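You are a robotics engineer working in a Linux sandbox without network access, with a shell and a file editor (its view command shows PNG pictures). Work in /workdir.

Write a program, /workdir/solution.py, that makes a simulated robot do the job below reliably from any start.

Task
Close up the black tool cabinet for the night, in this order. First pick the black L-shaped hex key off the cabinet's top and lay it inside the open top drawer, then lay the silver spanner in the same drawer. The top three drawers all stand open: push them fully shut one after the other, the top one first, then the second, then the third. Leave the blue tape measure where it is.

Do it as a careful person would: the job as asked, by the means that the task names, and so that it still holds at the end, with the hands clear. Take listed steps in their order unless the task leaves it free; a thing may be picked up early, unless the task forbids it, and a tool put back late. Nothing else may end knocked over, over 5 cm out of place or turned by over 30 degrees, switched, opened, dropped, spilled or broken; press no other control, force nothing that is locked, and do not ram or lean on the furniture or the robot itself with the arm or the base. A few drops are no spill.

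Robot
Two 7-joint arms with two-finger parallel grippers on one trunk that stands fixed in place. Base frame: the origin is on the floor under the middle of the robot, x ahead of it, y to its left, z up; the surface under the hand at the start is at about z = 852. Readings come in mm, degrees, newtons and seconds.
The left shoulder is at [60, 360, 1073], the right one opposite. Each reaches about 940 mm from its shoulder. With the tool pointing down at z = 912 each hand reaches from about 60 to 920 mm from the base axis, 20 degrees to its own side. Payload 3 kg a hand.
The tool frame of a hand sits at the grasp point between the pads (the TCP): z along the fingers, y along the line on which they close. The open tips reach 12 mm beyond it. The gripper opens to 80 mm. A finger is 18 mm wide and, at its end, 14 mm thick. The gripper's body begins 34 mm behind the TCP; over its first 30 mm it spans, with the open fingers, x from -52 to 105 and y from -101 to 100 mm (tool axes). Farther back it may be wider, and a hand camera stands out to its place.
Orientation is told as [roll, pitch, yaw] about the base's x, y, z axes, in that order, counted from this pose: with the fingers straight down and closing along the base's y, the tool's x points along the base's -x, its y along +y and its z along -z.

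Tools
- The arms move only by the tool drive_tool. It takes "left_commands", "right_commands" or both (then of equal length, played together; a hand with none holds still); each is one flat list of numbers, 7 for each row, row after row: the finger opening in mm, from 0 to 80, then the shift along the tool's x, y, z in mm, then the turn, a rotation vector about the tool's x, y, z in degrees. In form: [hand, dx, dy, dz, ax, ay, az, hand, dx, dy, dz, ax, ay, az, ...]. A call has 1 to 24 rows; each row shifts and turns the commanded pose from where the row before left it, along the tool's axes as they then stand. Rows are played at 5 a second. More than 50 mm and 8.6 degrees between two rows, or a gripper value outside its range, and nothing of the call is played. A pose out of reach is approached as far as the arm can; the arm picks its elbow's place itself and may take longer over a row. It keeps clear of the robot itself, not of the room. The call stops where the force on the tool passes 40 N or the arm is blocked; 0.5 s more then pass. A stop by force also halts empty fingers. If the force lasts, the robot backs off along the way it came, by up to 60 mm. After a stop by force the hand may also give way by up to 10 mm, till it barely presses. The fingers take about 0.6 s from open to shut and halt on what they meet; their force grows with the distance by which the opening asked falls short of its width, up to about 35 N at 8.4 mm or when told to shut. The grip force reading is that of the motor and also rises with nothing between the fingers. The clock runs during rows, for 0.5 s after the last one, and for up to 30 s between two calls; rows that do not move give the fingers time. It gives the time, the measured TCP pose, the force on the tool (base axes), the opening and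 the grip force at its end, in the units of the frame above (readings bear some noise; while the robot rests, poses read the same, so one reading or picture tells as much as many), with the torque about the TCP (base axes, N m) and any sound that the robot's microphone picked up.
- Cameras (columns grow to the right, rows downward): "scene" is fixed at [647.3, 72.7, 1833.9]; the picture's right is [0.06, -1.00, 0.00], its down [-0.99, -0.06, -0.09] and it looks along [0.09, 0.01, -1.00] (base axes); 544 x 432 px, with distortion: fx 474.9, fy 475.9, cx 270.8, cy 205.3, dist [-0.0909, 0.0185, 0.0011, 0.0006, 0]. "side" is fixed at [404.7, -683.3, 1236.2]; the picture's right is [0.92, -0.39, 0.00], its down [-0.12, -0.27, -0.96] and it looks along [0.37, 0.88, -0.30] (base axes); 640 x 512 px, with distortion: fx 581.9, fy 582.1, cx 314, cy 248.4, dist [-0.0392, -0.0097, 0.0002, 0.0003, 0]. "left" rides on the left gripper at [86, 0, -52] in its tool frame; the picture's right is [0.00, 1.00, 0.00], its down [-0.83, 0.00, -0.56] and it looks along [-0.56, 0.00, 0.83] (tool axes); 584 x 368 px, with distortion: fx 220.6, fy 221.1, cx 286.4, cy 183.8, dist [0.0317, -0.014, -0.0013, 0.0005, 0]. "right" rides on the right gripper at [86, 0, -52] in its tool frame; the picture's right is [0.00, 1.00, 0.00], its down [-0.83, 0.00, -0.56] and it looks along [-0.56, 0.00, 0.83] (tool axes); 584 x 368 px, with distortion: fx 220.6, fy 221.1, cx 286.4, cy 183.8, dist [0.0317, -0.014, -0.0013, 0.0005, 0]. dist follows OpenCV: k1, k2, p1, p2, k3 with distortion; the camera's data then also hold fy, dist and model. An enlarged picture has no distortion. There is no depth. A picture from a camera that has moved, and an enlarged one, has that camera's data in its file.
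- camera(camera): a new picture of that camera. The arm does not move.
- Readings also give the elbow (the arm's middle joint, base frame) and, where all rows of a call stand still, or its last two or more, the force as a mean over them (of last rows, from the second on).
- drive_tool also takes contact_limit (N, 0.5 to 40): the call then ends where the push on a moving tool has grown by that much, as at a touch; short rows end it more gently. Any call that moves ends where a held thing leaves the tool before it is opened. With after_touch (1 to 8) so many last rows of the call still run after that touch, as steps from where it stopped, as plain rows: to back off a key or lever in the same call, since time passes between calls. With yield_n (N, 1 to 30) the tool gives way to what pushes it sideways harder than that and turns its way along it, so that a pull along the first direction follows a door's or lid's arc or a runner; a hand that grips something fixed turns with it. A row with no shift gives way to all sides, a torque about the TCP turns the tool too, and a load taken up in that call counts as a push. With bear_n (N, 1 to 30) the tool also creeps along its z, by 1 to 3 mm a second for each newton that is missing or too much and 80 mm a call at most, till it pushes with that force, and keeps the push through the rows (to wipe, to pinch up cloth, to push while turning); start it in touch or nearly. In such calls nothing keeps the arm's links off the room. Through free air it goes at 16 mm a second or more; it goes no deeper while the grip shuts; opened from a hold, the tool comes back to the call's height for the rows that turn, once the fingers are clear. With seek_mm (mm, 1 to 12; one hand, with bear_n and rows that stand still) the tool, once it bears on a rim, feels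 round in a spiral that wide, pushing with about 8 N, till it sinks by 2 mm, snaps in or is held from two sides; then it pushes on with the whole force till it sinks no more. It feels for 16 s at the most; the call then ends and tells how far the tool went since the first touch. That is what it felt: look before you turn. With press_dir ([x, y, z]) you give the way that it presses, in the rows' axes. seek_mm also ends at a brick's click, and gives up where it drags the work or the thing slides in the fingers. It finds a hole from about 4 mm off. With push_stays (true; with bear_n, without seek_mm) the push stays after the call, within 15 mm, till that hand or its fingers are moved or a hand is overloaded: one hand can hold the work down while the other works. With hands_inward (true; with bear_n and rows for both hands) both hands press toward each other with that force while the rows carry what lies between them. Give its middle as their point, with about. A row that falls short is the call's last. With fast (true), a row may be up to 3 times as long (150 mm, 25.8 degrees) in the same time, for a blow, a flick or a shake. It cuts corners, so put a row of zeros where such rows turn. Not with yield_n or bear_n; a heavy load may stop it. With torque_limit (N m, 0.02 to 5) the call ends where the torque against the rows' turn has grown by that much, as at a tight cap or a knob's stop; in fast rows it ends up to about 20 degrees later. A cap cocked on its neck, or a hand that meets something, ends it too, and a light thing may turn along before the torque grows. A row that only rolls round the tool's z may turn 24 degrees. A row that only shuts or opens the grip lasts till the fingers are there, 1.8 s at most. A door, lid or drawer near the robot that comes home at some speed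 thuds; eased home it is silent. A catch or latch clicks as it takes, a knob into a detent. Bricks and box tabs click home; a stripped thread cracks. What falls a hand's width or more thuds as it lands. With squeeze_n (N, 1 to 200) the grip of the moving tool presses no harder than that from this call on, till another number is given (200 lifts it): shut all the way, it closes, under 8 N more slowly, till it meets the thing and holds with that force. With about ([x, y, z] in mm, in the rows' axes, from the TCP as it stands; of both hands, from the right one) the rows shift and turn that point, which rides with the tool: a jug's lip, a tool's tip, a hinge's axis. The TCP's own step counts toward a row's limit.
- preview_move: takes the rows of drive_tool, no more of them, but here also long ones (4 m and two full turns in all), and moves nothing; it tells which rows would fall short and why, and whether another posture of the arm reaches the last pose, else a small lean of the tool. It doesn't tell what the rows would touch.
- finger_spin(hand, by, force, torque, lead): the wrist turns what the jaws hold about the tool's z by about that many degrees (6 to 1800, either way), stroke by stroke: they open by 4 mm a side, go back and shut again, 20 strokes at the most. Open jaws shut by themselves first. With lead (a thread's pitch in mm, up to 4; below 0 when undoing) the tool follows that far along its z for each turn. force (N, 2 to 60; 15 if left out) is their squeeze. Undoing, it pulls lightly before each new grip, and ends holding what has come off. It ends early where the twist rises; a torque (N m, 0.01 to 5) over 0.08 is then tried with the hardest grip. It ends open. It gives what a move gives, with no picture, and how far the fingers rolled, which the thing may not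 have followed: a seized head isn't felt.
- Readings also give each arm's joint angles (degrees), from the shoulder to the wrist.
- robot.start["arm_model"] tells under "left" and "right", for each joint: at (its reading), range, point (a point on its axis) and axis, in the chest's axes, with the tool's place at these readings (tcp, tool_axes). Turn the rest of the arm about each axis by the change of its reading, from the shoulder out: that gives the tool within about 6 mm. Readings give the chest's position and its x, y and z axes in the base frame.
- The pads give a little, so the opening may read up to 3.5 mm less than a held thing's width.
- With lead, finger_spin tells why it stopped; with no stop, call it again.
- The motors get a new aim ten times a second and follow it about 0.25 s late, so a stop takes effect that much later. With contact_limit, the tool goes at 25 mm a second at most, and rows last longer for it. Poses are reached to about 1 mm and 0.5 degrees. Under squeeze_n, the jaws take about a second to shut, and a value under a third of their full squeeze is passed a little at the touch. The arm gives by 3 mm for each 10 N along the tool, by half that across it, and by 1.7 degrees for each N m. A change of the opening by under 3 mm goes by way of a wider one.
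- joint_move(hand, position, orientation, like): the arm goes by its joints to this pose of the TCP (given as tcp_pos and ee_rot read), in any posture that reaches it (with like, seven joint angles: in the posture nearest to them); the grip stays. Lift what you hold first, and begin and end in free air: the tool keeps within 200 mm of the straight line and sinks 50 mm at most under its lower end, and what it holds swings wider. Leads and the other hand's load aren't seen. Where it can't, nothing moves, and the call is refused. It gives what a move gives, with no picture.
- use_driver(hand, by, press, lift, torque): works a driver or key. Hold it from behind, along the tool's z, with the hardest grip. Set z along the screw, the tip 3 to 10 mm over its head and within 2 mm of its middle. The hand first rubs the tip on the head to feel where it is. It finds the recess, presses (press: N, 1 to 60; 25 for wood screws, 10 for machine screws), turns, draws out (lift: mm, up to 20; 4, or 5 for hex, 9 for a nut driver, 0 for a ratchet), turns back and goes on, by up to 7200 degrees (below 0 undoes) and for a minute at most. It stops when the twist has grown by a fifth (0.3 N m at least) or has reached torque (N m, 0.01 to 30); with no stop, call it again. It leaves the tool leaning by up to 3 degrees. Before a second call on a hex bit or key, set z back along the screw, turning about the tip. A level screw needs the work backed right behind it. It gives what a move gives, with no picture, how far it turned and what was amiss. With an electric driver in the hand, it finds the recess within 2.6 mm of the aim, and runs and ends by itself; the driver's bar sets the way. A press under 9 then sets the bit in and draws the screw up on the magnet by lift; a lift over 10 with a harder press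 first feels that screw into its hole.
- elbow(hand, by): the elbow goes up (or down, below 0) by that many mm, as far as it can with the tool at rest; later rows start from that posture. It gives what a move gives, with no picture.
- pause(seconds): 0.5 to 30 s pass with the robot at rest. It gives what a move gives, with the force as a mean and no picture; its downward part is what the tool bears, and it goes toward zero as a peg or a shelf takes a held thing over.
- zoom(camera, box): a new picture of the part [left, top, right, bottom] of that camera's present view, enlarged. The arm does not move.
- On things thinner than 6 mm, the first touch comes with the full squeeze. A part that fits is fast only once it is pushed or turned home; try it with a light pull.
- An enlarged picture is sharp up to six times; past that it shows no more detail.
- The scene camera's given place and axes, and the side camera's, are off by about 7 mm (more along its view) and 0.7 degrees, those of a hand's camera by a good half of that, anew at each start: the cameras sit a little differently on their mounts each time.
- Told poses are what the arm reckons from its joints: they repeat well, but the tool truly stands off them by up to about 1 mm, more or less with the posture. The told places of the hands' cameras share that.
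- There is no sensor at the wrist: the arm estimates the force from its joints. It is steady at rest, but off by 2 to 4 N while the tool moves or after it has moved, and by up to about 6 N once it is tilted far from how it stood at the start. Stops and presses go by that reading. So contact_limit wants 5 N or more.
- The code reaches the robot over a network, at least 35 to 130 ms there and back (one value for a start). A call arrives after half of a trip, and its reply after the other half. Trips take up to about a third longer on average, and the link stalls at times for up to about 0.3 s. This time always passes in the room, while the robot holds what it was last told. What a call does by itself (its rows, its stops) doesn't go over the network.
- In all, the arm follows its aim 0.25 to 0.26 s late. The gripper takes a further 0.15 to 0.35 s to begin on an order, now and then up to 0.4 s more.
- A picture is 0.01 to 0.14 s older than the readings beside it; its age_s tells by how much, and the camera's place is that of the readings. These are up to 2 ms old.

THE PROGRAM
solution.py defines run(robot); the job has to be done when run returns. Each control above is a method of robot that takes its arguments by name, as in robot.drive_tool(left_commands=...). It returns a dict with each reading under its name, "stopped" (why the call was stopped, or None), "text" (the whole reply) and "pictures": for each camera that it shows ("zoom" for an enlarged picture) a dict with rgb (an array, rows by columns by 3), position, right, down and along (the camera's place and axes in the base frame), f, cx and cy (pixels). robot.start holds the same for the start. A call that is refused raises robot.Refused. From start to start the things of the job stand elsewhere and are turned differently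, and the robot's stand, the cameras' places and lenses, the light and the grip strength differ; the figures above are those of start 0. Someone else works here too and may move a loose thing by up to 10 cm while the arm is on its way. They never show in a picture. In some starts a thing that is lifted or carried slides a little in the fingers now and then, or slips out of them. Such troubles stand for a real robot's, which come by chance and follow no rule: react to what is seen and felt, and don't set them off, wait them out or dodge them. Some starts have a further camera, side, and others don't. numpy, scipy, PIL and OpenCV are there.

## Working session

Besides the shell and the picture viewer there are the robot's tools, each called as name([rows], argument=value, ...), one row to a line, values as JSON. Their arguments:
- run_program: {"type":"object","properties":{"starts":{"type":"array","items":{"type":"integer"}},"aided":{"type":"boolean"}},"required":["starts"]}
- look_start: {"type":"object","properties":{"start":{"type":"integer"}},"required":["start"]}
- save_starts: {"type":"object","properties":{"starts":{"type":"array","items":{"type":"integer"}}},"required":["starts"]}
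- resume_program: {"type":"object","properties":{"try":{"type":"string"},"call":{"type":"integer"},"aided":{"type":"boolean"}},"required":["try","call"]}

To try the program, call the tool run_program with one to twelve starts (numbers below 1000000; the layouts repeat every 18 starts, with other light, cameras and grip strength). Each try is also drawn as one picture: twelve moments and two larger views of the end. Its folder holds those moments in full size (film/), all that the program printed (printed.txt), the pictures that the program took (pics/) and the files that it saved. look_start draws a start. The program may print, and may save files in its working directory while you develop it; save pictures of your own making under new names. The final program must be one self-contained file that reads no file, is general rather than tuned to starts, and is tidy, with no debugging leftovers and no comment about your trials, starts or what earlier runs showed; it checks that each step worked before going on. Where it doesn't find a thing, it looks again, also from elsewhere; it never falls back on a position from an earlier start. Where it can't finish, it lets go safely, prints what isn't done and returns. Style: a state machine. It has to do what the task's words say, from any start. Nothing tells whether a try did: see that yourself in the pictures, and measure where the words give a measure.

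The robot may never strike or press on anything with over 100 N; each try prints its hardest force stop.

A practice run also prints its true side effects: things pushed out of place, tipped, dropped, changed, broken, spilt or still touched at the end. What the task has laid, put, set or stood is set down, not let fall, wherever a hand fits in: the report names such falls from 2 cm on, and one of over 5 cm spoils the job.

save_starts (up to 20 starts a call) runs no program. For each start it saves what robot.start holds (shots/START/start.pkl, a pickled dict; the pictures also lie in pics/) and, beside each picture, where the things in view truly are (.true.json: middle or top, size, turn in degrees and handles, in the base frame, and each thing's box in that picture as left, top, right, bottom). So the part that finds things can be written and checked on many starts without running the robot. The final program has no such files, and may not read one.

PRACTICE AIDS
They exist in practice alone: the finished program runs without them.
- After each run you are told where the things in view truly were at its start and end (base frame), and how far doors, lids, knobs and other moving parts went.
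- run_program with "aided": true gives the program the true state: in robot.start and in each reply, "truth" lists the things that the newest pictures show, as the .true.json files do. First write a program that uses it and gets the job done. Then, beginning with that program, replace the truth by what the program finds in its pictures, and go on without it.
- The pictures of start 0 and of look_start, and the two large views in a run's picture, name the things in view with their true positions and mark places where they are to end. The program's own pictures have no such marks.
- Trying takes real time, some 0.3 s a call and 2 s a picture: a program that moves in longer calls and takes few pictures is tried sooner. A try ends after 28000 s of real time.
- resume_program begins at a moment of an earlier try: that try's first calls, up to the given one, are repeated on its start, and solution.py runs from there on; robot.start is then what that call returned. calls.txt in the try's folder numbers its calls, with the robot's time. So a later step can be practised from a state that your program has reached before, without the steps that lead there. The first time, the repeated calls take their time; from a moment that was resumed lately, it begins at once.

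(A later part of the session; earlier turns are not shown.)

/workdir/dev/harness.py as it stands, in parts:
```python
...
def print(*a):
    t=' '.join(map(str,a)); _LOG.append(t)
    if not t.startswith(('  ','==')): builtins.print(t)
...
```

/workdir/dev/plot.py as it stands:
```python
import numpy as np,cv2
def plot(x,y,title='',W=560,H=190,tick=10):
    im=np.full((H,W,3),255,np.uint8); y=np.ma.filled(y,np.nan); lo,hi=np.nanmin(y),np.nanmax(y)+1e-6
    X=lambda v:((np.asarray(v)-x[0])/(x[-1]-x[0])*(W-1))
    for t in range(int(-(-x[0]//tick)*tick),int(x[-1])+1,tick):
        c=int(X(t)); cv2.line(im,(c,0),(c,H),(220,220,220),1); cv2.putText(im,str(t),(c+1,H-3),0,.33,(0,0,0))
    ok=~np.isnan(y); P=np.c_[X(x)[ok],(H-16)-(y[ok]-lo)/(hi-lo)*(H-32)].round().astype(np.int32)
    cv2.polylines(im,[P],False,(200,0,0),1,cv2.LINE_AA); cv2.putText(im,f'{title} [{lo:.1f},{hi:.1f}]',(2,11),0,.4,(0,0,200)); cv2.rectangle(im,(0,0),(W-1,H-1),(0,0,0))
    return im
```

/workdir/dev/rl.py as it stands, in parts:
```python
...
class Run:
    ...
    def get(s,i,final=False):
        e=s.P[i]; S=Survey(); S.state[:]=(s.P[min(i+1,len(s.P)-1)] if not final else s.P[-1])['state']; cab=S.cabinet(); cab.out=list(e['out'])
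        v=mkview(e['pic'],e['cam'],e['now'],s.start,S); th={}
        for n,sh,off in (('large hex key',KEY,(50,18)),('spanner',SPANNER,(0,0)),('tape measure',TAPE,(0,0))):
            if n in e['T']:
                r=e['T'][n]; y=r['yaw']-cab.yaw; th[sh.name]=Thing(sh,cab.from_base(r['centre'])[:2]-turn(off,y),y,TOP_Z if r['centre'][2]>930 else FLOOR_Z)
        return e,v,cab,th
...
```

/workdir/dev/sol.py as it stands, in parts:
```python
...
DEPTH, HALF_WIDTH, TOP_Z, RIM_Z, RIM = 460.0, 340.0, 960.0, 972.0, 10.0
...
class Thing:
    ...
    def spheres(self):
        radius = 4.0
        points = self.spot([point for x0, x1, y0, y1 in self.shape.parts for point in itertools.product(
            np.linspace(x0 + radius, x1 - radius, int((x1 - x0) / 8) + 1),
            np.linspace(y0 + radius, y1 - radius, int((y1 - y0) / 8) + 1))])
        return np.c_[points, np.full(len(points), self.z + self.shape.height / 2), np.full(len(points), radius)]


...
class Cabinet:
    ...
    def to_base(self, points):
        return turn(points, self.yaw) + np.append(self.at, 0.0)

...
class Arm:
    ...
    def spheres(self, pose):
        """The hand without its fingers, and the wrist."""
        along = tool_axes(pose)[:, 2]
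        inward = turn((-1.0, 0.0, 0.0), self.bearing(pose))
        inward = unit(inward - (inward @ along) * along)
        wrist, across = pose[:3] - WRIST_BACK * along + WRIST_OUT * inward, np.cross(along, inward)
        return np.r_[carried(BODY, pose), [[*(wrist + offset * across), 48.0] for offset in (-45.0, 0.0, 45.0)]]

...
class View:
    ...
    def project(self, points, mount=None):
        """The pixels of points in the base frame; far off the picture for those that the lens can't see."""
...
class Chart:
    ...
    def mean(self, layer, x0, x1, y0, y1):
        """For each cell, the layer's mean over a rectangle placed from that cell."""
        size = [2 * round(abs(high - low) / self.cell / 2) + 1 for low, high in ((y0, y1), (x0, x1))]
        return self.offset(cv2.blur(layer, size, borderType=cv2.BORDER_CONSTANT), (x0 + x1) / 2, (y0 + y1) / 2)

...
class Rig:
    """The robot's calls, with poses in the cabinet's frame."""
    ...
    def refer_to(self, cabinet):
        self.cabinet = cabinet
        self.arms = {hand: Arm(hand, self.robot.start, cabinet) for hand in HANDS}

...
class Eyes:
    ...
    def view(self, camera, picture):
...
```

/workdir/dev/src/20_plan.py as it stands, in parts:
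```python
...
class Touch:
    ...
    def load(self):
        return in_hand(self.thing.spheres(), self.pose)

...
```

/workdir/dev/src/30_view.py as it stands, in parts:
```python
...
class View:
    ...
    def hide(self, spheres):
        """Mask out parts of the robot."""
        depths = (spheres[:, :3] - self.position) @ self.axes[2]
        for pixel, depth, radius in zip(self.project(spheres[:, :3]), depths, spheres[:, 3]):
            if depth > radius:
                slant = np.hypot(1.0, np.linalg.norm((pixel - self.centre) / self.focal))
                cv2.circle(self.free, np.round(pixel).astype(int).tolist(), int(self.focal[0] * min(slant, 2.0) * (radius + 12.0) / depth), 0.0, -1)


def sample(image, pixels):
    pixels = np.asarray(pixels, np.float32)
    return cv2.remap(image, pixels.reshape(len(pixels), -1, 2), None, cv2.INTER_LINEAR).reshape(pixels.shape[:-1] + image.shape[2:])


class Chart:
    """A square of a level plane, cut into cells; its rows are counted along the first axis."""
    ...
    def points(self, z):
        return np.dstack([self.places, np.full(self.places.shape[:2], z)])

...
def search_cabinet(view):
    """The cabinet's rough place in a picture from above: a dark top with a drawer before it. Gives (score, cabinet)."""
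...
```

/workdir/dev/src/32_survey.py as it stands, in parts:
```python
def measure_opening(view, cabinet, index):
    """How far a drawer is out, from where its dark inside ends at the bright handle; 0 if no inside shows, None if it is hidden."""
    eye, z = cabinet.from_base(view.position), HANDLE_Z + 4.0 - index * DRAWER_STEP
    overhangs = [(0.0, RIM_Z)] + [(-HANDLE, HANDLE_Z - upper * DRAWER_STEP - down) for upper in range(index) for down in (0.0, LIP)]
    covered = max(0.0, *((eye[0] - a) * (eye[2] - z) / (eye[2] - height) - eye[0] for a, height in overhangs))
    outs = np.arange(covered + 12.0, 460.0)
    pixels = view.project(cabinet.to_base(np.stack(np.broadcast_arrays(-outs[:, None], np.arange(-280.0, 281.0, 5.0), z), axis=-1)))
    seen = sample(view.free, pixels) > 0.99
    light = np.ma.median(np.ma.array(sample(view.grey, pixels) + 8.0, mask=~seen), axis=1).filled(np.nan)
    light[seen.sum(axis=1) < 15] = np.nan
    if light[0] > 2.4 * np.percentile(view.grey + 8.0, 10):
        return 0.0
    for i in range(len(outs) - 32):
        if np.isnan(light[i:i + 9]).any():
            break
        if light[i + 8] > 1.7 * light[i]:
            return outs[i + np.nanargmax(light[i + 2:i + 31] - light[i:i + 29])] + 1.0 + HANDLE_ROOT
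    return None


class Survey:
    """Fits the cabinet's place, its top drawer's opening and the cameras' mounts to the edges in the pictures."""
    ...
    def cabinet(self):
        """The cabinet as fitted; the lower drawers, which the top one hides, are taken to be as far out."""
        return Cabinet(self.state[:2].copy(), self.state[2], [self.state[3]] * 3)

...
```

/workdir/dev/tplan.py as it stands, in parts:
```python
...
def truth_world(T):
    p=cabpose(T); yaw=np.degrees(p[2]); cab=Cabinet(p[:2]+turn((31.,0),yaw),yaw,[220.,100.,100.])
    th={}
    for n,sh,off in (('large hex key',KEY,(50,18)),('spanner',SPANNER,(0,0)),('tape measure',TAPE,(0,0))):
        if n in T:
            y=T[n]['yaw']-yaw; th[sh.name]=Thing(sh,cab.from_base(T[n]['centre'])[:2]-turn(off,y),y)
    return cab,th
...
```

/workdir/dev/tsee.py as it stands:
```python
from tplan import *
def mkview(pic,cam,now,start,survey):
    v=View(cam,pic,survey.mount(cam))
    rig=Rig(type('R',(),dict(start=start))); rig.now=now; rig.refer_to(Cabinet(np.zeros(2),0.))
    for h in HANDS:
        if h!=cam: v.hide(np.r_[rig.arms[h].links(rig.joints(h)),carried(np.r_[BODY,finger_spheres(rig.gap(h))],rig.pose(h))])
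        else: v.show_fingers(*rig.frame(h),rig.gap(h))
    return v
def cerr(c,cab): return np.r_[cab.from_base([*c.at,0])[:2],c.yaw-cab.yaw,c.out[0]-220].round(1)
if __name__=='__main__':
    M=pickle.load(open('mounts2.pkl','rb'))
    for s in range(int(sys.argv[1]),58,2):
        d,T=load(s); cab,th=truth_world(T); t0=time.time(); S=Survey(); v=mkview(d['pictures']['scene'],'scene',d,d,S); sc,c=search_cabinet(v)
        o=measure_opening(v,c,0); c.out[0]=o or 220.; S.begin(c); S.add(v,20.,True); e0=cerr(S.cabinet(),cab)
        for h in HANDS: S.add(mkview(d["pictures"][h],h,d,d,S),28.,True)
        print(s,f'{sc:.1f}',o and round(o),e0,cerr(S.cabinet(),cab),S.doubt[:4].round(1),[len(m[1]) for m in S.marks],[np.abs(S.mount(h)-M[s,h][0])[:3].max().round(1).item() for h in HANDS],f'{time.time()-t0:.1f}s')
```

```bash
cd /workdir/dev && cat src/50_job.py; cat harness.py; cat build.sh mkdev.sh brief.sh rl.py
```

```text
# ---------------------------------------------------------------- the job

class State(Enum):
    LOCATE = auto()        # find the cabinet from above
    SURVEY = auto()        # measure it closely with a hand's camera
    SEEK = auto()          # find the next thing
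    APPROACH = auto()      # plan how to take it, and go over it
    AIM = auto()           # look at it again and come down to just above it
    SLIDE = auto()         # draw it to where the fingers can take it
    PINCH = auto()         # take hold of it
    CARRY = auto()         # lift it and bring it over the drawer
    PUT_BACK = auto()      # set it down where it lay, as its way is blocked
    RECOVER = auto()       # look where it went after it slipped
    LAY = auto()           # set it down and let go
    CONFIRM = auto()       # see that it lies in the drawer
    SHUT = auto()          # push the next drawer home
    INSPECT = auto()       # withdraw and see that all is shut
    GIVE_UP = auto()
    END = auto()


class Job:
    """The state machine. Each state has a method of its name, which returns the next state."""

    VISITS = {State.LOCATE: 3, State.SURVEY: 3, State.SEEK: 8, State.SHUT: 4, State.INSPECT: 3}

    def __init__(self, robot):
        self.rig = Rig(robot)
        self.eyes = Eyes(self.rig)
        self.to_lay, self.to_shut, self.unsure = [KEY, SPANNER], [0, 1, 2], []
        self.at_work, self.hand = set(HANDS), None
        self.touch, self.failed, self.doubted = None, [], None
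        self.visits, self.misses = Counter(), 0

    def run(self):
        state = State.LOCATE
        while state is not State.END:
            self.visits[state] += 1
            if self.visits[state] > self.VISITS.get(state, 20):
                state = State.GIVE_UP
            try:
                state = getattr(self, state.name.lower())()
            except self.rig.robot.Refused as refusal:
                print("The robot refused a call:", refusal)
                state = State.END if state is State.GIVE_UP else State.GIVE_UP
        left = (self.unsure + [f"the {shape.name} isn't laid in the drawer" for shape in self.to_lay]
                + [f"the {DRAWERS[index]} drawer isn't shut" for index in self.to_shut])
        print("Not done: " + "; ".join(left) + "." if left else "Done: both tools lie in the top drawer and the drawers are shut.")

    # ------------------------------------------------------------ shared steps

    def planner(self, without=None):
        return Planner(self.rig.cabinet, self.rig.arms, self.eyes.others(without), self.failed)

    def next_step(self):
        self.touch, self.failed, self.misses = None, [], 0
        self.visits = Counter({State.INSPECT: self.visits[State.INSPECT]})
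        if self.to_lay:
            return State.APPROACH if self.to_lay[0] in self.eyes.things else State.SEEK
        return State.SHUT if self.to_shut else State.INSPECT

    def glide(self, hand, waypoints, swivel):
        """Go along a way by the joints; tells why it stopped early, else None."""
        for pose, lean in self.planner().hops(hand, self.rig.pose(hand), waypoints, swivel):
            stopped = self.rig.swing(hand, pose, lean)
            if stopped:
                return stopped
        return None

    def park(self, hands):
        for hand in sorted(self.at_work & set(hands)):
            planner = self.planner()
            pose = planner.parking(hand)
            way = planner.route(hand, self.rig.pose(hand), pose, self.rig.opening[hand])
            if not self.glide(hand, way, (planner.elbow(hand, [pose]) or (0.0,))[0]):
                self.at_work.discard(hand)
            self.rig.rest()

    def travel(self, hand, pose, swivel, opening):
        """Bring an empty hand to a pose, with the other one out of its way; tells whether it got there."""
        self.park(set(HANDS) - {hand})
        self.at_work.add(hand)
        self.hand = hand
        way = self.planner().route(hand, self.rig.pose(hand), pose, max(opening, self.rig.opening[hand]))
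        self.rig.grip(hand, min(opening, self.rig.opening[hand]))
        stopped = self.glide(hand, way, swivel)
        self.rig.grip(hand, opening)
        return not stopped and self.rig.trim(hand, pose)

    def withdraw(self):
        """Lift the empty hand straight off the surface under it, and open it for a clear view."""
        pose = self.rig.pose(self.hand)
        lifted = shifted(pose, z=max(HOVER_UP, TOP_Z + tip_drop(pose[4]) + HOVER_UP - pose[2]))
        self.rig.move(self.hand, [lifted, backed(lifted, HOVER_BACK)] if pose[2] > TOP_Z else [lifted], step=12.0)
        self.rig.grip(self.hand, 80.0)
        self.rig.rest()

    def let_go(self, pose):
        """Ease the held thing off the surface that it has touched, release it there and withdraw."""
        self.rig.move(self.hand, [shifted(pose, z=self.rig.pose(self.hand)[2] + 1.0 - pose[2])])
        self.rig.grip(self.hand, self.touch.width + RELEASE)
        self.withdraw()

    def choose(self, like=None):
        """A pinch for the next thing if there is one, else a slide; but a touch like the given one before all."""
        thing = self.eyes.things[self.to_lay[0]]
        planner = self.planner(without=thing.shape)
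        touches = ((like and (planner.picks if like.width else planner.slides)(thing, like))
                   or planner.picks(thing) or planner.slides(thing))
        return touches[0] if touches else None

    def holding(self):
        return self.touch.width - 5.0 < self.rig.gap(self.hand) < self.touch.width + 4.0

    # ------------------------------------------------------------ finding the cabinet and the things

    def locate(self):
        self.rig.refer_to(search_cabinet(self.eyes.scene)[1])
        self.park(HANDS)
        self.eyes.scene = view = self.eyes.look("scene")
        score, cabinet = search_cabinet(view)
        cabinet.out[0] = measure_opening(view, cabinet, 0)
        if score < 2.5 or cabinet.out[0] is None:
            return State.LOCATE
        self.eyes.survey.begin(cabinet)
        self.eyes.measure(view, 20.0, with_drawer=True)
        return State.SURVEY

    def survey(self):
        """Look back over the front rim at the drawer."""
        stands = self.planner().stands((hand, np.array([a, b, TRAVEL_Z - 10.0, -SIDE[hand] * yaw, 0.0])) for hand in HANDS
                                       for a, yaw in ((0.0, 155.0), (30.0, 125.0)) for b in (-240.0, -150.0, -50.0, 50.0, 150.0, 240.0))
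        for hand, pose, swivel in stands[self.visits[State.SURVEY] - 1:][:1]:
            if self.travel(hand, pose, swivel, 80.0):
                self.eyes.measure(self.eyes.look(hand), 25.0, with_drawer=True)
                if self.eyes.survey.doubt[3] < 2.0:
                    return State.SEEK
        return State.SURVEY

    def seek(self):
        """Search the whole top and the drawer: from above and, where that didn't serve, with a hand's camera."""
        wanted, out = self.to_lay[0], self.rig.cabinet.out[0]
        surfaces = ((TOP_Z, 0.0, DEPTH), (FLOOR_Z, -out, 0.0))
        self.misses += 1
        if self.misses % 2:
            self.park(HANDS)
            for z, a0, a1 in surfaces:
                if self.eyes.scan(self.eyes.close_up(a0, a1, z), wanted, z, ((a0 + a1) / 2, 0.0), HALF_WIDTH):
                    return State.APPROACH
            return State.SEEK
        for a, b in ((130.0, 190.0), (130.0, 0.0), (130.0, -190.0), (-130.0, -150.0), (-130.0, 150.0)):
            stands = (stand for back in (0.0, 60.0, 120.0) for stand in self.planner().stands(
                (hand, np.array([a - back, b, TRAVEL_Z + 20.0, yaw, 34.0])) for hand in HANDS for yaw in (135.0, 180.0, 225.0)))
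            for hand, pose, swivel in itertools.islice(stands, 1):
                if self.travel(hand, pose, swivel, 80.0):
                    view = self.eyes.look(hand)
                    self.eyes.measure(view, 8.0)
                    if any(self.eyes.scan(view, wanted, z, (a + 50.0, b), 260.0) for z, _, _ in surfaces):
                        return State.APPROACH
        if self.visits[State.LAY] or self.visits[State.RECOVER]:
            self.unsure.append(f"the {self.to_lay.pop(0).name} left the hand, but wasn't seen in the drawer")
            return self.next_step()
        return State.SEEK

    # ------------------------------------------------------------ laying a thing in the drawer

    def approach(self):
        self.touch = touch = self.choose()
        if touch is None:
            if self.eyes.things[self.to_lay[0]].z == FLOOR_Z:
                self.unsure.append(f"the {self.to_lay.pop(0).name} slipped into the drawer, where the hand can't take it up to lay it")
                return self.next_step()
            self.failed = []
            return State.SEEK
        if self.travel(touch.hand, touch.hover, touch.swivel, 80.0):
            return State.AIM
        self.failed.append(touch)
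        return State.APPROACH

    def aim(self):
        hand, planned, old = self.hand, self.touch, self.eyes.things[self.to_lay[0]]
        view = self.eyes.look(hand)
        self.eyes.measure(view, 8.0)
        if not self.eyes.scan(view, old.shape, old.z, old.middle, 200.0):
            return State.SEEK
        self.misses, self.touch = 0, planned and self.choose(like=planned)
        touch = self.touch
        if not (touch and touch.resembles(planned)):
            return State.APPROACH
        if not self.rig.reaches(hand, [*touch.approach, *touch.way]):
            self.failed.append(touch)
            return State.APPROACH
        self.rig.grip(hand, touch.opening)
        if self.rig.move(hand, touch.approach[:3], step=12.0, turn_step=4.0) or not self.rig.trim(hand, touch.above):
            self.failed.append(touch)
        elif not touch.width:
            return State.SLIDE
        elif (self.doubted and self.doubted.apart(touch.thing) < 8.0) or not self.eyes.has_left(hand, touch.thing):
            return State.PINCH
        self.doubted = touch.thing
        self.rig.move(hand, [touch.hover], step=12.0)
        self.rig.grip(hand, 80.0)
        self.rig.rest()
        return State.AIM

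    def slide(self):
        touch, hand = self.touch, self.hand
        height = self.rig.touch_down(hand, touch.pose)
        if -5.5 < height < 4.0:
            self.rig.move(hand, [shifted(touch.pose, z=height - 1.0)])
            self.rig.move(hand, [shifted(touch.way[0], z=height - 1.0)], step=6.0, turn_step=2.0, contact_limit=20.0)
            self.rig.rest()
            end = self.rig.pose(hand)
            self.eyes.things[touch.thing.shape] = touch.thing.moved(touch.pose[:2], end[:2] - touch.pose[:2], end[3] - touch.pose[3])
        self.withdraw()
        self.failed.append(touch)
        self.touch = None
        return State.AIM

    def pinch(self):
        touch, hand = self.touch, self.hand
        height = self.rig.touch_down(hand, touch.pose)
        if height < 2.8:
            self.rig.move(hand, [shifted(touch.pose, z=height + 1.0)])
            self.rig.grip(hand, 0.0)
            self.rig.rest()
            if self.holding():
                return State.CARRY
            self.rig.grip(hand, touch.opening)
        self.withdraw()
        self.failed.append(touch)
        return State.AIM

    def carry(self):
        touch, hand = self.touch, self.hand
        stopped = self.rig.move(hand, touch.way[:1], step=8.0)
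        if not stopped and self.holding():
            stopped = self.glide(hand, touch.way[1:-1], touch.swivel)
        if not stopped and self.holding():
            stopped = not self.rig.trim(hand, touch.way[-2])
        if not self.holding():
            return State.RECOVER
        return State.PUT_BACK if stopped else State.LAY

    def put_back(self):
        touch, hand = self.touch, self.hand
        pose = self.rig.pose(hand)
        self.failed.append(touch)
        for waypoint in (shifted(pose, z=touch.way[0][2] - pose[2]), touch.way[0]):
            if self.rig.move(hand, [waypoint], step=12.0, turn_step=4.0) and self.holding():
                return State.GIVE_UP
            if not self.holding():
                return State.RECOVER
        self.rig.touch_down(hand, touch.pose)
        self.let_go(touch.pose)
        return State.AIM

    def recover(self):
        shape, place = self.to_lay[0], self.rig.pose(self.hand)[:2]
        del self.eyes.things[shape]
        self.rig.grip(self.hand, self.touch.width + RELEASE)
        self.withdraw()
        view = self.eyes.look(self.hand)
        found = any(self.eyes.scan(view, shape, z, place, 230.0) for z in (TOP_Z, FLOOR_Z)[::1 if place[0] > 0.0 else -1])
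        return State.APPROACH if found else State.SEEK

    def lay(self):
        touch, berth = self.touch, self.touch.way[-1]
        height = self.rig.touch_down(self.hand, berth)
        if not self.holding():
            return State.RECOVER
        if height > 15.0:
            return State.PUT_BACK
        self.let_go(berth)
        laid = touch.thing.moved(touch.pose[:2], berth[:2] - touch.pose[:2], berth[3] - touch.pose[3])
        laid.z = FLOOR_Z
        self.eyes.things[laid.shape] = laid
        return State.CONFIRM

    def confirm(self):
        laid = self.eyes.things[self.to_lay[0]]
        if not self.eyes.scan(self.eyes.look(self.hand), laid.shape, FLOOR_Z, laid.middle, 130.0):
            self.park(HANDS)
            if not self.eyes.scan(self.eyes.close_up(-self.rig.cabinet.out[0], 0.0, FLOOR_Z), laid.shape, FLOOR_Z, laid.middle, 200.0):
                return State.SEEK
        self.to_lay.pop(0)
        return self.next_step()

    # ------------------------------------------------------------ shutting the drawers

    def shut(self):
        index, cabinet = self.to_shut[0], self.rig.cabinet
        if index or self.failed:
            out = measure_opening(self.eyes.look("scene"), cabinet, index) or cabinet.out[index]
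            cabinet.out[index:] = [out] * (3 - index)
        self.eyes.things = {shape: thing for shape, thing in self.eyes.things.items() if thing.z == TOP_Z}
        pushes = self.planner().pushes(index, self.hand)
        if not pushes:
            return State.GIVE_UP
        push, hand = pushes[0], pushes[0].hand
        self.failed.append(push)
        if not self.travel(hand, push.pose(push.length), push.swivel, 0.0) or not self.rig.reaches(hand, push.stations[1:]):
            return State.SHUT
        quick = np.linspace(push.length, 20.0, int(push.length / 15.0) + 2)[1:]
        if not self.rig.follow(hand, [push.pose(out) for out in quick], contact_limit=22.0):
            self.rig.follow(hand, [push.pose(out) for out in np.arange(18.5, -9.0, -1.25)], contact_limit=15.0)
        self.rig.rest()
        end = self.rig.pose(hand)
        left = push.pose(0.0)[0] - end[0]
        self.rig.move(hand, [shifted(end, a=-70.0)], step=12.0)
        self.rig.rest()
        if left > 5.0:
            cabinet.out[index] = left
            return State.SHUT
        cabinet.out[self.to_shut.pop(0)] = 0.0
        return self.next_step()

    def inspect(self):
        self.park(HANDS)
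        view = self.eyes.look("scene")
        self.to_shut = [index for index in range(3) if measure_opening(view, self.rig.cabinet, index)]
        return self.next_step() if self.to_shut else State.END

    def give_up(self):
        """Set down whatever is held on what is under it, and withdraw."""
        if self.touch and self.touch.width and self.holding():
            pose = self.rig.pose(self.hand)
            floor = shifted(pose, z=FLOOR_Z + tip_drop(pose[4]) - pose[2])
            self.rig.touch_down(self.hand, floor)
            self.let_go(floor)
        self.park(HANDS)
        return State.END


def run(robot):
    Job(robot).run()


# ======== development harness
import pickle, time, traceback, builtins
_LOG=[]
def print(*a):
    t=' '.join(map(str,a)); _LOG.append(t)
    if not t.startswith(('  ','==')): builtins.print(t)
def _truth_world(T):
    t=T['top tool cabinet drawer']; yaw=T['top tool cabinet drawer inside']['yaw']+90; a=turn((1.,0),yaw)
    o=(np.array(t['handles'][0][:2])+a*t['now']+np.array(t['centre'][:2])+a*(t['now']-163)+np.array(T['top tool cabinet drawer inside']['top'][:2])+a*(t['now']-253))/3
    return Cabinet(o+31*a,yaw,[220.,100.,100.])
_NAMES={KEY:('large hex key',(50,18)),SPANNER:('spanner',(0,0)),TAPE:('tape measure',(0,0))}
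def _f(v,n=1): return '['+' '.join(f'{x:.{n}f}' for x in v)+']'
class _Log:
    def __init__(s,robot):
        s.r=robot; s.start=robot.start; s.Refused=robot.Refused; s.T={}; s.pics=[]; s.tag=''; s.now=dict(robot.start); s.up(robot.start); s.n=0; s.job=None
        s.cab=_truth_world(s.T) if s.T else None
    def up(s,r):
        for t in r.get('truth',[]): s.T[t['name']]=t
    def __getattr__(s,name):
        def f(**k):
            s.n+=1
            try: r=getattr(s.r,name)(**k)
            except s.Refused as e: print(f'  #{s.n} REFUSED {name} {e}'); raise
            s.up(r); s.now.update({a:b for a,b in r.items() if a not in('pictures','truth')})
            for c,p in r.get('pictures',{}).items():
                j=s.job
                s.pics.append(dict(tag=s.tag,cam=k.get('camera'),pic=p,now={a:b for a,b in s.now.items() if a not in('pictures','truth','arm_model')},T=dict(s.T),seen=[t['name'] for t in r.get('truth',[])],
                    state=j.eyes.survey.state.copy(),out=list(j.rig.cabinet.out),things={t.shape.name:(t.at,t.yaw,t.z,t.mirror) for t in j.eyes.things.values()}))
                print(f'  #{s.n} pic{len(s.pics)-1} {name} {k.get("camera")}')
            if name in('drive_tool','joint_move'):
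                h=k.get('hand') or ('left' if 'left_commands' in k else 'right'); j=s.job; j.rig.now.update(r)
                extra=[l for l in r['text'].split('\n') if not l.startswith(('left','right','t:','chest','stop'))]
                print(f"  #{s.n} t{r['t']:.0f} {h[0]} {'J' if name=='joint_move' else len(k[h+'_commands'])//7} p{_f(j.rig.pose(h))} F{_f(j.rig.force(h),0)} g{r[h+'_finger_gap']} q{_f(r[h+'_joint angles'],0)}",
                      ('dq'+_f(np.array(r[h+'_joint angles'])-k['like'],0)) if 'like' in k else '',(r['stopped'] or '').split(';')[0].replace('the force on the tool changed by as much as was asked','CONTACT').replace('(the readings are from after the stop)',''),extra or '')
            if name=='preview_move' and 'every row' not in r['text']: print('  preview',r['text'])
            return r
        return f
def _terr(L,job,t):
    if t is None: return 'None'
    s=f'{t.shape.name} s{t.score:.1f} {_f(t.at,0)} {t.yaw:.0f} z{t.z:.0f}'
    n,off=_NAMES[t.shape]
    if n in L.T:
        r=L.T[n]; c=job.rig.cabinet; y=r['yaw']-c.yaw; r=Thing(t.shape,c.from_base(r['centre'])[:2]-turn(off,y),y)
        s+=f' err{_f(turn(t.middle-r.middle,-r.yaw))} {wrap(t.yaw-r.yaw):.1f}'
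    return s
def run(robot):
    L=_Log(robot); job=L.job=Job(L)
    for st in State:
        if st is State.END: continue
        def wrapped(m=getattr(job,st.name.lower()),st=st):
            L.tag=st.name; print(f'== {st.name} t{L.now["t"]:.0f} call{L.n}'); return m()
        setattr(job,st.name.lower(),wrapped)
    m=job.eyes.measure
    def measure(*a,**k):
        m(*a,**k); c=job.rig.cabinet; S=job.eyes.survey
        print('  CAB',_f([*L.cab.from_base([*c.at,0])[:2],c.yaw-L.cab.yaw,c.out[0]-220]) if L.cab else _f([*c.at,c.yaw,c.out[0]]),'doubt',_f(S.doubt[:4]),[len(x[1]) for x in S.marks[-2:]],_f(S.mount(a[0].camera)))
    job.eyes.measure=measure
    sc=search_cabinet
    def _sc(v): r=sc(v); print(f'  SEARCH {r[0]:.1f}'); return r
    globals().update(search_cabinet=_sc)
    for stc in STENCILS.values():
        def find(*a,f=stc.find): r=f(*a); print('  FIND',_terr(L,job,r)); return r
        def has_left(*a,f=stc.has_left): r=f(*a); print('  HAS_LEFT',r,_terr(L,job,a[2])); return r
        stc.find=find; stc.has_left=has_left
    ft,mo=find_tape,measure_opening
    def _ft(*a): r=ft(*a); print('  FIND',_terr(L,job,r)); return r
    def _mo(*a): r=mo(*a); print('  OPENING',a[2],r); return r
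    globals().update(find_tape=_ft,measure_opening=_mo)
    ch=job.choose
    def choose(like=None):
        t0=time.time(); g=ch(like)
        print('  PLAN',g and f"{'pick' if g.width else 'SLIDE'} {g.hand} {_f(g.pose,0)} sw{g.swivel} open{g.opening} cost{g.cost:.0f} -> {_f(g.way[-1],0)} n{len(g.way)} {time.time()-t0:.1f}s"); return g
    job.choose=choose
    pp=Planner.pushes
    def pushes(*a):
        r=pp(*a); print('  PUSH',r and f'{r[0].hand} {r[0].pitches} cost{r[0].cost:.0f} sw{r[0].swivel}',r and _f(r[0].pose(0.))); return r
    Planner.pushes=pushes
    td=job.rig.touch_down
    def touch_down(h,p): r=td(h,p); print(f'  TOUCH {r:.1f} F{_f(job.rig.force(h))}'); return r
    job.rig.touch_down=touch_down
    try: job.run()
    except Exception: print(traceback.format_exc())
    finally:
        open('log.txt','w').write('\n'.join(_LOG)); builtins.print(' '.join(l.split()[1][:4] for l in _LOG if l.startswith('==')))
        pickle.dump(dict(start={a:b for a,b in robot.start.items() if a!='pictures'},pics=L.pics),open('pics.pkl','wb'))
#!/bin/bash
cd /workdir/dev; cat src/*.py > sol.py
#!/bin/bash
cd /workdir/dev; ./build.sh; cat sol.py harness.py > ../solution.py; python3 -c "import ast;ast.parse(open('/workdir/solution.py').read())"
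#!/bin/bash
# brief.sh RUN : states and key lines only
grep -E "^==|FIND (hex|span)|PLAN|HAS_LEFT|TOUCH|OPENING|PUSH|SEARCH|REFUSED|preview|Trace|Error|left the|blocked|passed|heard" /workdir/runs/$1/log.txt | grep -v "spanner s-\?0\.\|key s-\?0\.[0-4]" | cut -c1-${2:-140}
from tfind import *
from rect2 import tile
from plot import plot
import glob
class Run:
    def __init__(s,name):
        s.dir=glob.glob(f'/workdir/runs/*{name}*')[0] if not name.startswith('/') else name
        D=pickle.load(open(s.dir+'/pics.pkl','rb')); s.start=D['start']; s.P=D['pics']
    def get(s,i,final=False):
        e=s.P[i]; S=Survey(); S.state[:]=(s.P[min(i+1,len(s.P)-1)] if not final else s.P[-1])['state']; cab=S.cabinet(); cab.out=list(e['out'])
        v=mkview(e['pic'],e['cam'],e['now'],s.start,S); th={}
        for n,sh,off in (('large hex key',KEY,(50,18)),('spanner',SPANNER,(0,0)),('tape measure',TAPE,(0,0))):
            if n in e['T']:
                r=e['T'][n]; y=r['yaw']-cab.yaw; th[sh.name]=Thing(sh,cab.from_base(r['centre'])[:2]-turn(off,y),y,TOP_Z if r['centre'][2]>930 else FLOOR_Z)
        return e,v,cab,th
def pic(v,k=1,lab=''):
    im=cv2.resize(gam(v.rgb,.6)[:,:,::-1],None,fx=k,fy=k,interpolation=cv2.INTER_CUBIC); cv2.putText(im,lab,(3,14),0,.5,(0,255,255)); return im
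def patch(v,cab,mid,z,reach=110,cell=.6,things=(),lab=''):
    ch=Chart(mid,reach,cell); px=v.project(cab.to_base(ch.points(z+5.))); im=gam(sample(v.rgb,px),.5)[:,:,::-1].copy()
    kn=(sample(v.free,px)>.99)&cab.shows(ch.points(z+5.),cab.from_base(v.position)); im[~kn,0]=np.minimum(255,im[~kn,0].astype(int)+50)
    for t,col in things:
        if t is None: continue
        for x0,x1,y0,y1 in t.shape.parts:
            P=((t.spot([(x0,y0),(x1,y0),(x1,y1),(x0,y1)])-ch.places[0,0])/cell)[:,::-1]
            for p in P: cv2.circle(im,tuple(np.round(p).astype(int)),2,col,-1)
    cv2.putText(im,lab,(3,14),0,.45,(0,255,255)); return im
if __name__=='__main__':
    R=Run(sys.argv[1]); cv2.imwrite('m1.png',tile([pic(R.get(int(i))[1],1,f"{i} {R.P[int(i)]['tag']}") for i in sys.argv[2:]],3))
```

```bash
cd /workdir/dev && sed -n 1,40p tfind.py && cat > t5.py <<'E'
from rl import *
R=Run('008_start9'); e,v,cab,th=R.get(7); print(e['cam'],e['tag'],v.free.mean())
class Rb:
    start=R.start
rig=Rig(Rb); rig.now.update(e['now']); rig.refer_to(cab)
o='left' if e['cam']=='right' else 'right'
S=rig.spheres(o); d=(S[:,:3]-v.position)@v.axes[2]; px=v.project(S[:,:3])
for s,dd,p in zip(S,d,px):
    if dd>s[3]:
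        slant=np.hypot(1,np.linalg.norm((p-v.centre)/v.focal)); r=v.focal[0]*min(slant,2)*(s[3]+12)/dd
        if r>150: print(s.round(),round(dd),p.round(),round(r))
E
python3 t5.py
```

```text
from tsee import *
def terr(t,th):
    if t is None: return 'None'
    r=th.get(t.shape.name)
    return f"{t.score:.1f} "+(f"[{' '.join(f'{x:.1f}' for x in turn(t.middle-r.middle,-r.yaw))} {wrap(t.yaw-r.yaw):.1f} m{t.mirror:.0f}]" if r else f'@{t.at.round()} {t.yaw:.0f}')
def scan(v,cab,z,mid,reach):
    out=[]; t=find_tape(v,cab); out.append(t)
    if t and t.score>1: v.free*=1-v.outline(cab.to_base(t.corners()),4)
    t=STENCILS[SPANNER].find(v,cab,z,mid,reach); out.append(t)
    if t and t.score>1:
        for k in range(3): v.free*=1-v.outline(cab.to_base(t.corners()[8*k:8*k+8]),3)
    out.append(STENCILS[KEY].find(v,cab,z,mid,reach)); return out
if __name__=='__main__':
    for s in range(int(sys.argv[1]),58,2):
        d,T=load(s); cab,th=truth_world(T); S=Survey(); v=mkview(d['pictures']['scene'],'scene',d,d,S); sc,c=search_cabinet(v)
        o=measure_opening(v,c,0); c.out[0]=o or 220.; S.begin(c); S.add(v,20.,True); t0=time.time()
        r=scan(v,S.cabinet(),TOP_Z,(230,0),340)
        print(s,' | '.join(terr(t,th) for t in r),f'{time.time()-t0:.1f}s')
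right AIM 0.12671699
[  60.  360. 1073.   72.] 141 [-348. 1466.] 263
[ 335.  578. 1193.    2.] 2 [-1637.  2111.] 2864
[ 334.  566. 1193.    2.] 2 [-1637.  2111.] 2898
[ 331.  570. 1193.    2.] 2 [-1637.  2111.] 2625
[ 329.  575. 1193.    2.] 3 [-1637.  2111.] 2398
[ 328.  562. 1193.    2.] 3 [-1637.  2111.] 2422
[ 325.  567. 1193.    2.] 3 [-1637.  2111.] 2228
[ 323.  571. 1193.    2.] 3 [-1637.  2111.] 2062
```

```bash
cd /workdir/dev && python3 - <<'E'
p='src/30_view.py'; s=open(p).read()
old=s[s.index('        for pixel, depth, radius in zip(self.project(spheres[:, :3])'):s.index('def sample(')]
new='''        slants = np.linalg.norm(spheres[:, :3] - self.position, axis=1) / np.maximum(depths, 1.0)
        for pixel, depth, slant, radius in zip(self.project(spheres[:, :3]), depths, slants, spheres[:, 3]):
            if depth > radius and slant < 2.5:
                cv2.circle(self.free, np.round(pixel).astype(int).tolist(), int(self.focal[0] * slant * (radius + 12.0) / depth), 0.0, -1)


'''
s=s.replace(old,new); open(p,'w').write(s)
p='src/32_survey.py'; s=open(p).read()
s=s.replace('''    if light[0] > 2.4 * np.percentile(view.grey + 8.0, 10):
        return 0.0
''','''    mat = view.project(cabinet.to_base(Chart((DEPTH / 2, 0.0), 200.0, 10.0).points(TOP_Z)))
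    if np.median(light[:5]) > 1.7 * np.percentile(sample(view.grey, mat) + 8.0, 40):
        return 0.0
''')
open(p,'w').write(s)
E
./build.sh; python3 t5.py | head -1; cat > t6.py <<'E'
from rl import *
import os
for d in sorted(glob.glob('/workdir/runs/00[78]_*')):
    if not os.path.exists(d+'/pics.pkl'): continue
    R=Run(d); out=[]
    for i,e in enumerate(R.P):
        if e['cam']=='scene' and e['tag'] in('SHUT','INSPECT','LOCATE') and e['pic']['rgb'].shape[:2]==(432,544):
            e,v,cab,th=R.get(i)
            out.append(e['tag'][:3]+str([None if (o:=measure_opening(v,cab,k)) is None else round(o) for k in range(3)]))
    print(d[-11:],*out)
E
python3 t6.py; cat > t7.py <<'E'
from tfind import *
o=[]
for s in range(58):
    d,T=load(s); cab,th=truth_world(T); S=Survey(); v=mkview(d['pictures']['scene'],'scene',d,d,S); sc,c=search_cabinet(v); r=measure_opening(v,c,0); o.append((s,r and round(r)))
print(o)
E
python3 t7.py
```

```text
right AIM 0.8366587
/007_start0 LOC[221, 235, 248] SHU[0, 101, 104] SHU[0, 99, 101] INS[0, 0, 0]
/007_start1 LOC[220, 222, 224] SHU[0, 101, 92] SHU[0, 0, 102] INS[0, 0, 0]
/007_start2 LOC[222, 234, 247] SHU[0, 100, 99] SHU[0, 102, 100] INS[0, 0, 0]
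/007_start3 LOC[223, 234, 243] SHU[0, 103, 100] SHU[0, 104, 101] INS[0, 0, 0]
/007_start4 LOC[225, 236, 247] SHU[0, 103, 100]
/007_start5 LOC[223, 240, 257] SHU[0, 102, 106]
008_start10 LOC[222, 225, 227] SHU[0, 102, 92] SHU[0, 0, 102] INS[0, 0, 0]
008_start11 LOC[220, 234, 246] SHU[0, 101, 101] SHU[0, 99, 100] INS[0, 0, 0]
/008_start6 LOC[222, 224, 226] SHU[0, 102, 93] SHU[0, 0, 102] INS[0, 0, 0]
/008_start7 LOC[220, 207, 194] SHU[0, 99, 77] SHU[0, 0, 102] INS[0, 0, 0] SHU[0, 0, 0] INS[0, 0, 0] SHU[0, 0, 0] INS[0, 0, 0] SHU[0, 0, 0]
/008_start8 LOC[221, 231, 242] SHU[0, 101, 99] SHU[0, 102, 100] INS[0, 0, 0]
/008_start9 LOC[221, 226, 231] SHU[0, 101, 95] SHU[0, 106, 101] INS[0, 0, 0]
[(0, 228), (1, 207), (2, 223), (3, 237), (4, 241), (5, 230), (6, 216), (7, 229), (8, 231), (9, 228), (10, 218), (11, 220), (12, 213), (13, 227), (14, 208), (15, 228), (16, 225), (17, 227), (18, 230), (19, 208), (20, 234), (21, 229), (22, 230), (23, 231), (24, 229), (25, 232), (26, 224), (27, 229), (28, 226), (29, 215), (30, 226), (31, 227), (32, 222), (33, 216), (34, 211), (35, 221), (36, 222), (37, 236), (38, 222), (39, 228), (40, 211), (41, 230), (42, 221), (43, 212), (44, 233), (45, 221), (46, 224), (47, 233), (48, 229), (49, 218), (50, 235), (51, 226), (52, 222), (53, 229), (54, 227), (55, 228), (56, 232), (57, 214)]
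```

```bash
cd /workdir/dev && ./mkdev.sh
```

```text
(no output)
```

run_program(starts=[12,13,14,15,16,17], aided=true)

```text
start 12: the program ran to its end; ended at 227 s after 147 calls; force stops 0; side effects: none; picture: runs/009_start12/film.png
truly, at the start (base frame, mm): large hex key middle [801.0, 18.0, 965.0], turned 43.0 degrees; top tool cabinet drawer inside top [681.0, -100.0, 852.0], turned -90.0 degrees; spanner middle [824.0, -287.0, 964.0], turned 78.0 degrees; top tool cabinet drawer middle [591.0, -100.0, 872.0], slid to 220.0 (shut 0.0, open 375.0); second tool cabinet drawer middle [711.0, -100.0, 779.0], slid to 100.0 (shut 0.0, open 375.0); third tool cabinet drawer middle [711.0, -100.0, 685.0], slid to 100.0 (shut 0.0, open 375.0)
truly, at the end (base frame, mm): large hex key middle [828.0, 1.0, 857.0], turned 36.0 degrees; spanner middle [802.0, -264.0, 856.0], turned 43.0 degrees; top tool cabinet drawer middle [811.0, -100.0, 872.0], slid to -0.0 (shut 0.0, open 375.0); second tool cabinet drawer middle [811.0, -100.0, 779.0], slid to -0.0 (shut 0.0, open 375.0); third tool cabinet drawer middle [811.0, -100.0, 685.0], slid to -0.0 (shut 0.0, open 375.0)
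truly, parts that move: top tool cabinet drawer slides from 0 (shut) to 375 (open) mm: 220 at the start, -0 to 220 on the way, -0 at the end; second tool cabinet drawer slides from 0 (shut) to 375 (open) mm: 100 at the start, -0 to 100 on the way, -0 at the end; third tool cabinet drawer slides from 0 (shut) to 375 (open) mm: 100 at the start, -0 to 100 on the way, -0 at the end; fifth tool cabinet drawer slides from 0 (shut) to 375 (open) mm: 0 at the start, 0 to 0 on the way, 0 at the end
Done: both tools lie in the top drawer and the drawers are shut.
LOCA SURV SEEK APPR AIM PINC CARR LAY CONF APPR AIM PINC CARR LAY CONF SHUT SHUT SHUT INSP

start 13: the program ran to its end; ended at 262 s after 163 calls; force stops 0; side effects: none; picture: runs/009_start13/film.png
truly, at the start (base frame, mm): large hex key middle [953.0, 199.0, 965.0], turned 18.0 degrees; top tool cabinet drawer inside top [681.0, 50.0, 852.0], turned -90.0 degrees; spanner middle [789.0, -111.0, 964.0], turned -168.0 degrees; top tool cabinet drawer middle [591.0, 50.0, 872.0], slid to 220.0 (shut 0.0, open 375.0); second tool cabinet drawer middle [711.0, 50.0, 779.0], slid to 100.0 (shut 0.0, open 375.0); tape measure middle [930.0, -39.0, 993.0], turned 180.0 degrees
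truly, at the end (base frame, mm): large hex key middle [788.0, 149.0, 857.0], turned 12.0 degrees; spanner middle [806.0, -114.0, 856.0], turned -137.0 degrees; top tool cabinet drawer middle [811.0, 50.0, 872.0], slid to -0.0 (shut 0.0, open 375.0); second tool cabinet drawer middle [811.0, 50.0, 779.0], slid to -0.0 (shut 0.0, open 375.0); third tool cabinet drawer middle [811.0, 50.0, 685.0], slid to -0.0 (shut 0.0, open 375.0)
truly, parts that move: top tool cabinet drawer slides from 0 (shut) to 375 (open) mm: 220 at the start, -0 to 220 on the way, -0 at the end; second tool cabinet drawer slides from 0 (shut) to 375 (open) mm: 100 at the start, -0 to 100 on the way, -0 at the end; third tool cabinet drawer slides from 0 (shut) to 375 (open) mm: 100 at the start, -0 to 100 on the way, -0 at the end
Done: both tools lie in the top drawer and the drawers are shut.
LOCA SURV SEEK APPR AIM SLID AIM APPR AIM PINC CARR LAY CONF APPR AIM PINC CARR LAY CONF SHUT SHUT SHUT INSP

start 14: the program ran to its end; ended at 230 s after 145 calls; force stops 0; side effects: none; picture: runs/009_start14/film.png
truly, at the start (base frame, mm): large hex key middle [845.0, 263.0, 965.0], turned 40.0 degrees; top tool cabinet drawer inside top [681.0, 0.0, 852.0], turned -90.0 degrees; spanner middle [889.0, -81.0, 964.0], turned 9.0 degrees; top tool cabinet drawer middle [591.0, 0.0, 872.0], slid to 220.0 (shut 0.0, open 375.0); second tool cabinet drawer middle [711.0, 0.0, 779.0], slid to 100.0 (shut 0.0, open 375.0); third tool cabinet drawer middle [711.0, 0.0, 685.0], slid to 100.0 (shut 0.0, open 375.0); tape measure middle [930.0, 150.0, 993.0], turned 180.0 degrees
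truly, at the end (base frame, mm): large hex key middle [850.0, 206.0, 857.0], turned 78.0 degrees; spanner middle [802.0, -40.0, 856.0], turned 0.0 degrees; top tool cabinet drawer middle [811.0, 0.0, 872.0], slid to -0.0 (shut 0.0, open 375.0); second tool cabinet drawer middle [811.0, 0.0, 779.0], slid to -0.0 (shut 0.0, open 375.0); third tool cabinet drawer middle [811.0, 0.0, 685.0], slid to -0.0 (shut 0.0, open 375.0)
truly, parts that move: top tool cabinet drawer slides from 0 (shut) to 375 (open) mm: 220 at the start, -0 to 220 on the way, -0 at the end; second tool cabinet drawer slides from 0 (shut) to 375 (open) mm: 100 at the start, -0 to 100 on the way, -0 at the end; third tool cabinet drawer slides from 0 (shut) to 375 (open) mm: 100 at the start, -0 to 100 on the way, -0 at the end; fourth tool cabinet drawer slides from 0 (shut) to 375 (open) mm: 0 at the start, 0 to 0 on the way, 0 at the end; fifth tool cabinet drawer slides from 0 (shut) to 375 (open) mm: 0 at the start, 0 to 0 on the way, 0 at the end
Done: both tools lie in the top drawer and the drawers are shut.
LOCA SURV SEEK APPR AIM PINC CARR LAY CONF APPR AIM PINC CARR LAY CONF SHUT SHUT SHUT INSP

start 15: the program ran to its end; ended at 245 s after 155 calls; force stops 0; side effects: none; picture: runs/009_start15/film.png
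truly, at the start (base frame, mm): large hex key middle [792.0, 3.0, 965.0], turned 45.0 degrees; top tool cabinet drawer inside top [731.0, -150.0, 852.0], turned -90.0 degrees; spanner middle [807.0, -385.0, 964.0], turned -96.0 degrees; top tool cabinet drawer middle [641.0, -150.0, 872.0], slid to 220.0 (shut 0.0, open 375.0); second tool cabinet drawer middle [761.0, -150.0, 779.0], slid to 100.0 (shut 0.0, open 375.0); third tool cabinet drawer middle [761.0, -150.0, 685.0], slid to 100.0 (shut 0.0, open 375.0)
truly, at the end (base frame, mm): large hex key middle [880.0, -86.0, 857.0], turned 30.0 degrees; spanner middle [849.0, -354.0, 856.0], turned -137.0 degrees; top tool cabinet drawer middle [861.0, -150.0, 872.0], slid to -0.0 (shut 0.0, open 375.0); second tool cabinet drawer middle [861.0, -150.0, 779.0], slid to -0.0 (shut 0.0, open 375.0); third tool cabinet drawer middle [861.0, -150.0, 685.0], slid to -0.0 (shut 0.0, open 375.0)
truly, parts that move: top tool cabinet drawer slides from 0 (shut) to 375 (open) mm: 220 at the start, -0 to 220 on the way, -0 at the end; second tool cabinet drawer slides from 0 (shut) to 375 (open) mm: 100 at the start, -0 to 100 on the way, -0 at the end; third tool cabinet drawer slides from 0 (shut) to 375 (open) mm: 100 at the start, -0 to 100 on the way, -0 at the end; fourth tool cabinet drawer slides from 0 (shut) to 375 (open) mm: 0 at the start, 0 to 0 on the way, 0 at the end; fifth tool cabinet drawer slides from 0 (shut) to 375 (open) mm: 0 at the start, 0 to 0 on the way, 0 at the end
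Done: both tools lie in the top drawer and the drawers are shut.
LOCA SURV SEEK APPR AIM AIM APPR AIM PINC CARR LAY CONF APPR AIM PINC CARR LAY CONF SHUT SHUT SHUT INSP

start 16: the program ran to its end; ended at 277 s after 164 calls; force stops 0; side effects: none; picture: runs/009_start16/film.png
truly, at the start (base frame, mm): large hex key middle [882.0, 82.0, 965.0], turned -111.0 degrees; top tool cabinet drawer inside top [731.0, 0.0, 852.0], turned -90.0 degrees; spanner middle [908.0, -146.0, 964.0], turned 105.0 degrees; top tool cabinet drawer middle [641.0, 0.0, 872.0], slid to 220.0 (shut 0.0, open 375.0); second tool cabinet drawer middle [761.0, 0.0, 779.0], slid to 100.0 (shut 0.0, open 375.0); third tool cabinet drawer middle [761.0, 0.0, 685.0], slid to 100.0 (shut 0.0, open 375.0)
truly, at the end (base frame, mm): large hex key middle [844.0, 71.0, 857.0], turned -102.0 degrees; spanner middle [847.0, -161.0, 856.0], turned 139.0 degrees; top tool cabinet drawer middle [861.0, 0.0, 872.0], slid to -0.0 (shut 0.0, open 375.0); second tool cabinet drawer middle [861.0, 0.0, 779.0], slid to -0.0 (shut 0.0, open 375.0); third tool cabinet drawer middle [861.0, 0.0, 685.0], slid to -0.0 (shut 0.0, open 375.0)
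truly, parts that move: top tool cabinet drawer slides from 0 (shut) to 375 (open) mm: 220 at the start, -0 to 220 on the way, -0 at the end; second tool cabinet drawer slides from 0 (shut) to 375 (open) mm: 100 at the start, -0 to 100 on the way, -0 at the end; third tool cabinet drawer slides from 0 (shut) to 375 (open) mm: 100 at the start, -0 to 100 on the way, -0 at the end; fourth tool cabinet drawer slides from 0 (shut) to 375 (open) mm: 0 at the start, 0 to 0 on the way, 0 at the end; fifth tool cabinet drawer slides from 0 (shut) to 375 (open) mm: 0 at the start, 0 to 0 on the way, 0 at the end
Done: both tools lie in the top drawer and the drawers are shut.
LOCA SURV SEEK APPR AIM PINC CARR LAY CONF APPR AIM SLID AIM APPR AIM PINC CARR LAY CONF SHUT SHUT SHUT INSP

start 17: the program ran to its end; ended at 328 s after 203 calls; force stops 1, the hardest at 40 N; side effects: none; picture: runs/009_start17/film.png
truly, at the start (base frame, mm): large hex key middle [808.0, -348.0, 965.0], turned 24.0 degrees; top tool cabinet drawer inside top [623.0, -340.0, 852.0], turned -135.0 degrees; spanner middle [696.0, -588.0, 964.0], turned -56.0 degrees; top tool cabinet drawer middle [559.0, -277.0, 872.0], slid to 220.0 (shut 0.0, open 375.0); second tool cabinet drawer middle [644.0, -361.0, 779.0], slid to 100.0 (shut 0.0, open 375.0); third tool cabinet drawer middle [644.0, -361.0, 685.0], slid to 100.0 (shut 0.0, open 375.0)
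truly, at the end (base frame, mm): large hex key middle [771.0, -397.0, 857.0], turned -21.0 degrees; spanner middle [828.0, -301.0, 856.0], turned -68.0 degrees; top tool cabinet drawer middle [715.0, -432.0, 872.0], slid to -0.0 (shut 0.0, open 375.0); second tool cabinet drawer middle [715.0, -432.0, 779.0], slid to -0.0 (shut 0.0, open 375.0); third tool cabinet drawer middle [715.0, -432.0, 685.0], slid to -0.0 (shut 0.0, open 375.0)
truly, parts that move: top tool cabinet drawer slides from 0 (shut) to 375 (open) mm: 220 at the start, -0 to 220 on the way, -0 at the end; second tool cabinet drawer slides from 0 (shut) to 375 (open) mm: 100 at the start, -0 to 100 on the way, -0 at the end; third tool cabinet drawer slides from 0 (shut) to 375 (open) mm: 100 at the start, -0 to 100 on the way, -0 at the end; fourth tool cabinet drawer slides from 0 (shut) to 375 (open) mm: 0 at the start, 0 to 0 on the way, 0 at the end; fifth tool cabinet drawer slides from 0 (shut) to 375 (open) mm: 0 at the start, 0 to 0 on the way, 0 at the end
Done: both tools lie in the top drawer and the drawers are shut.
LOCA SURV SEEK APPR AIM PINC CARR LAY RECO APPR AIM PINC CARR LAY CONF APPR AIM SLID AIM APPR AIM PINC CARR RECO APPR AIM PINC CARR LAY CONF SHUT SHUT SHUT INSP
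```

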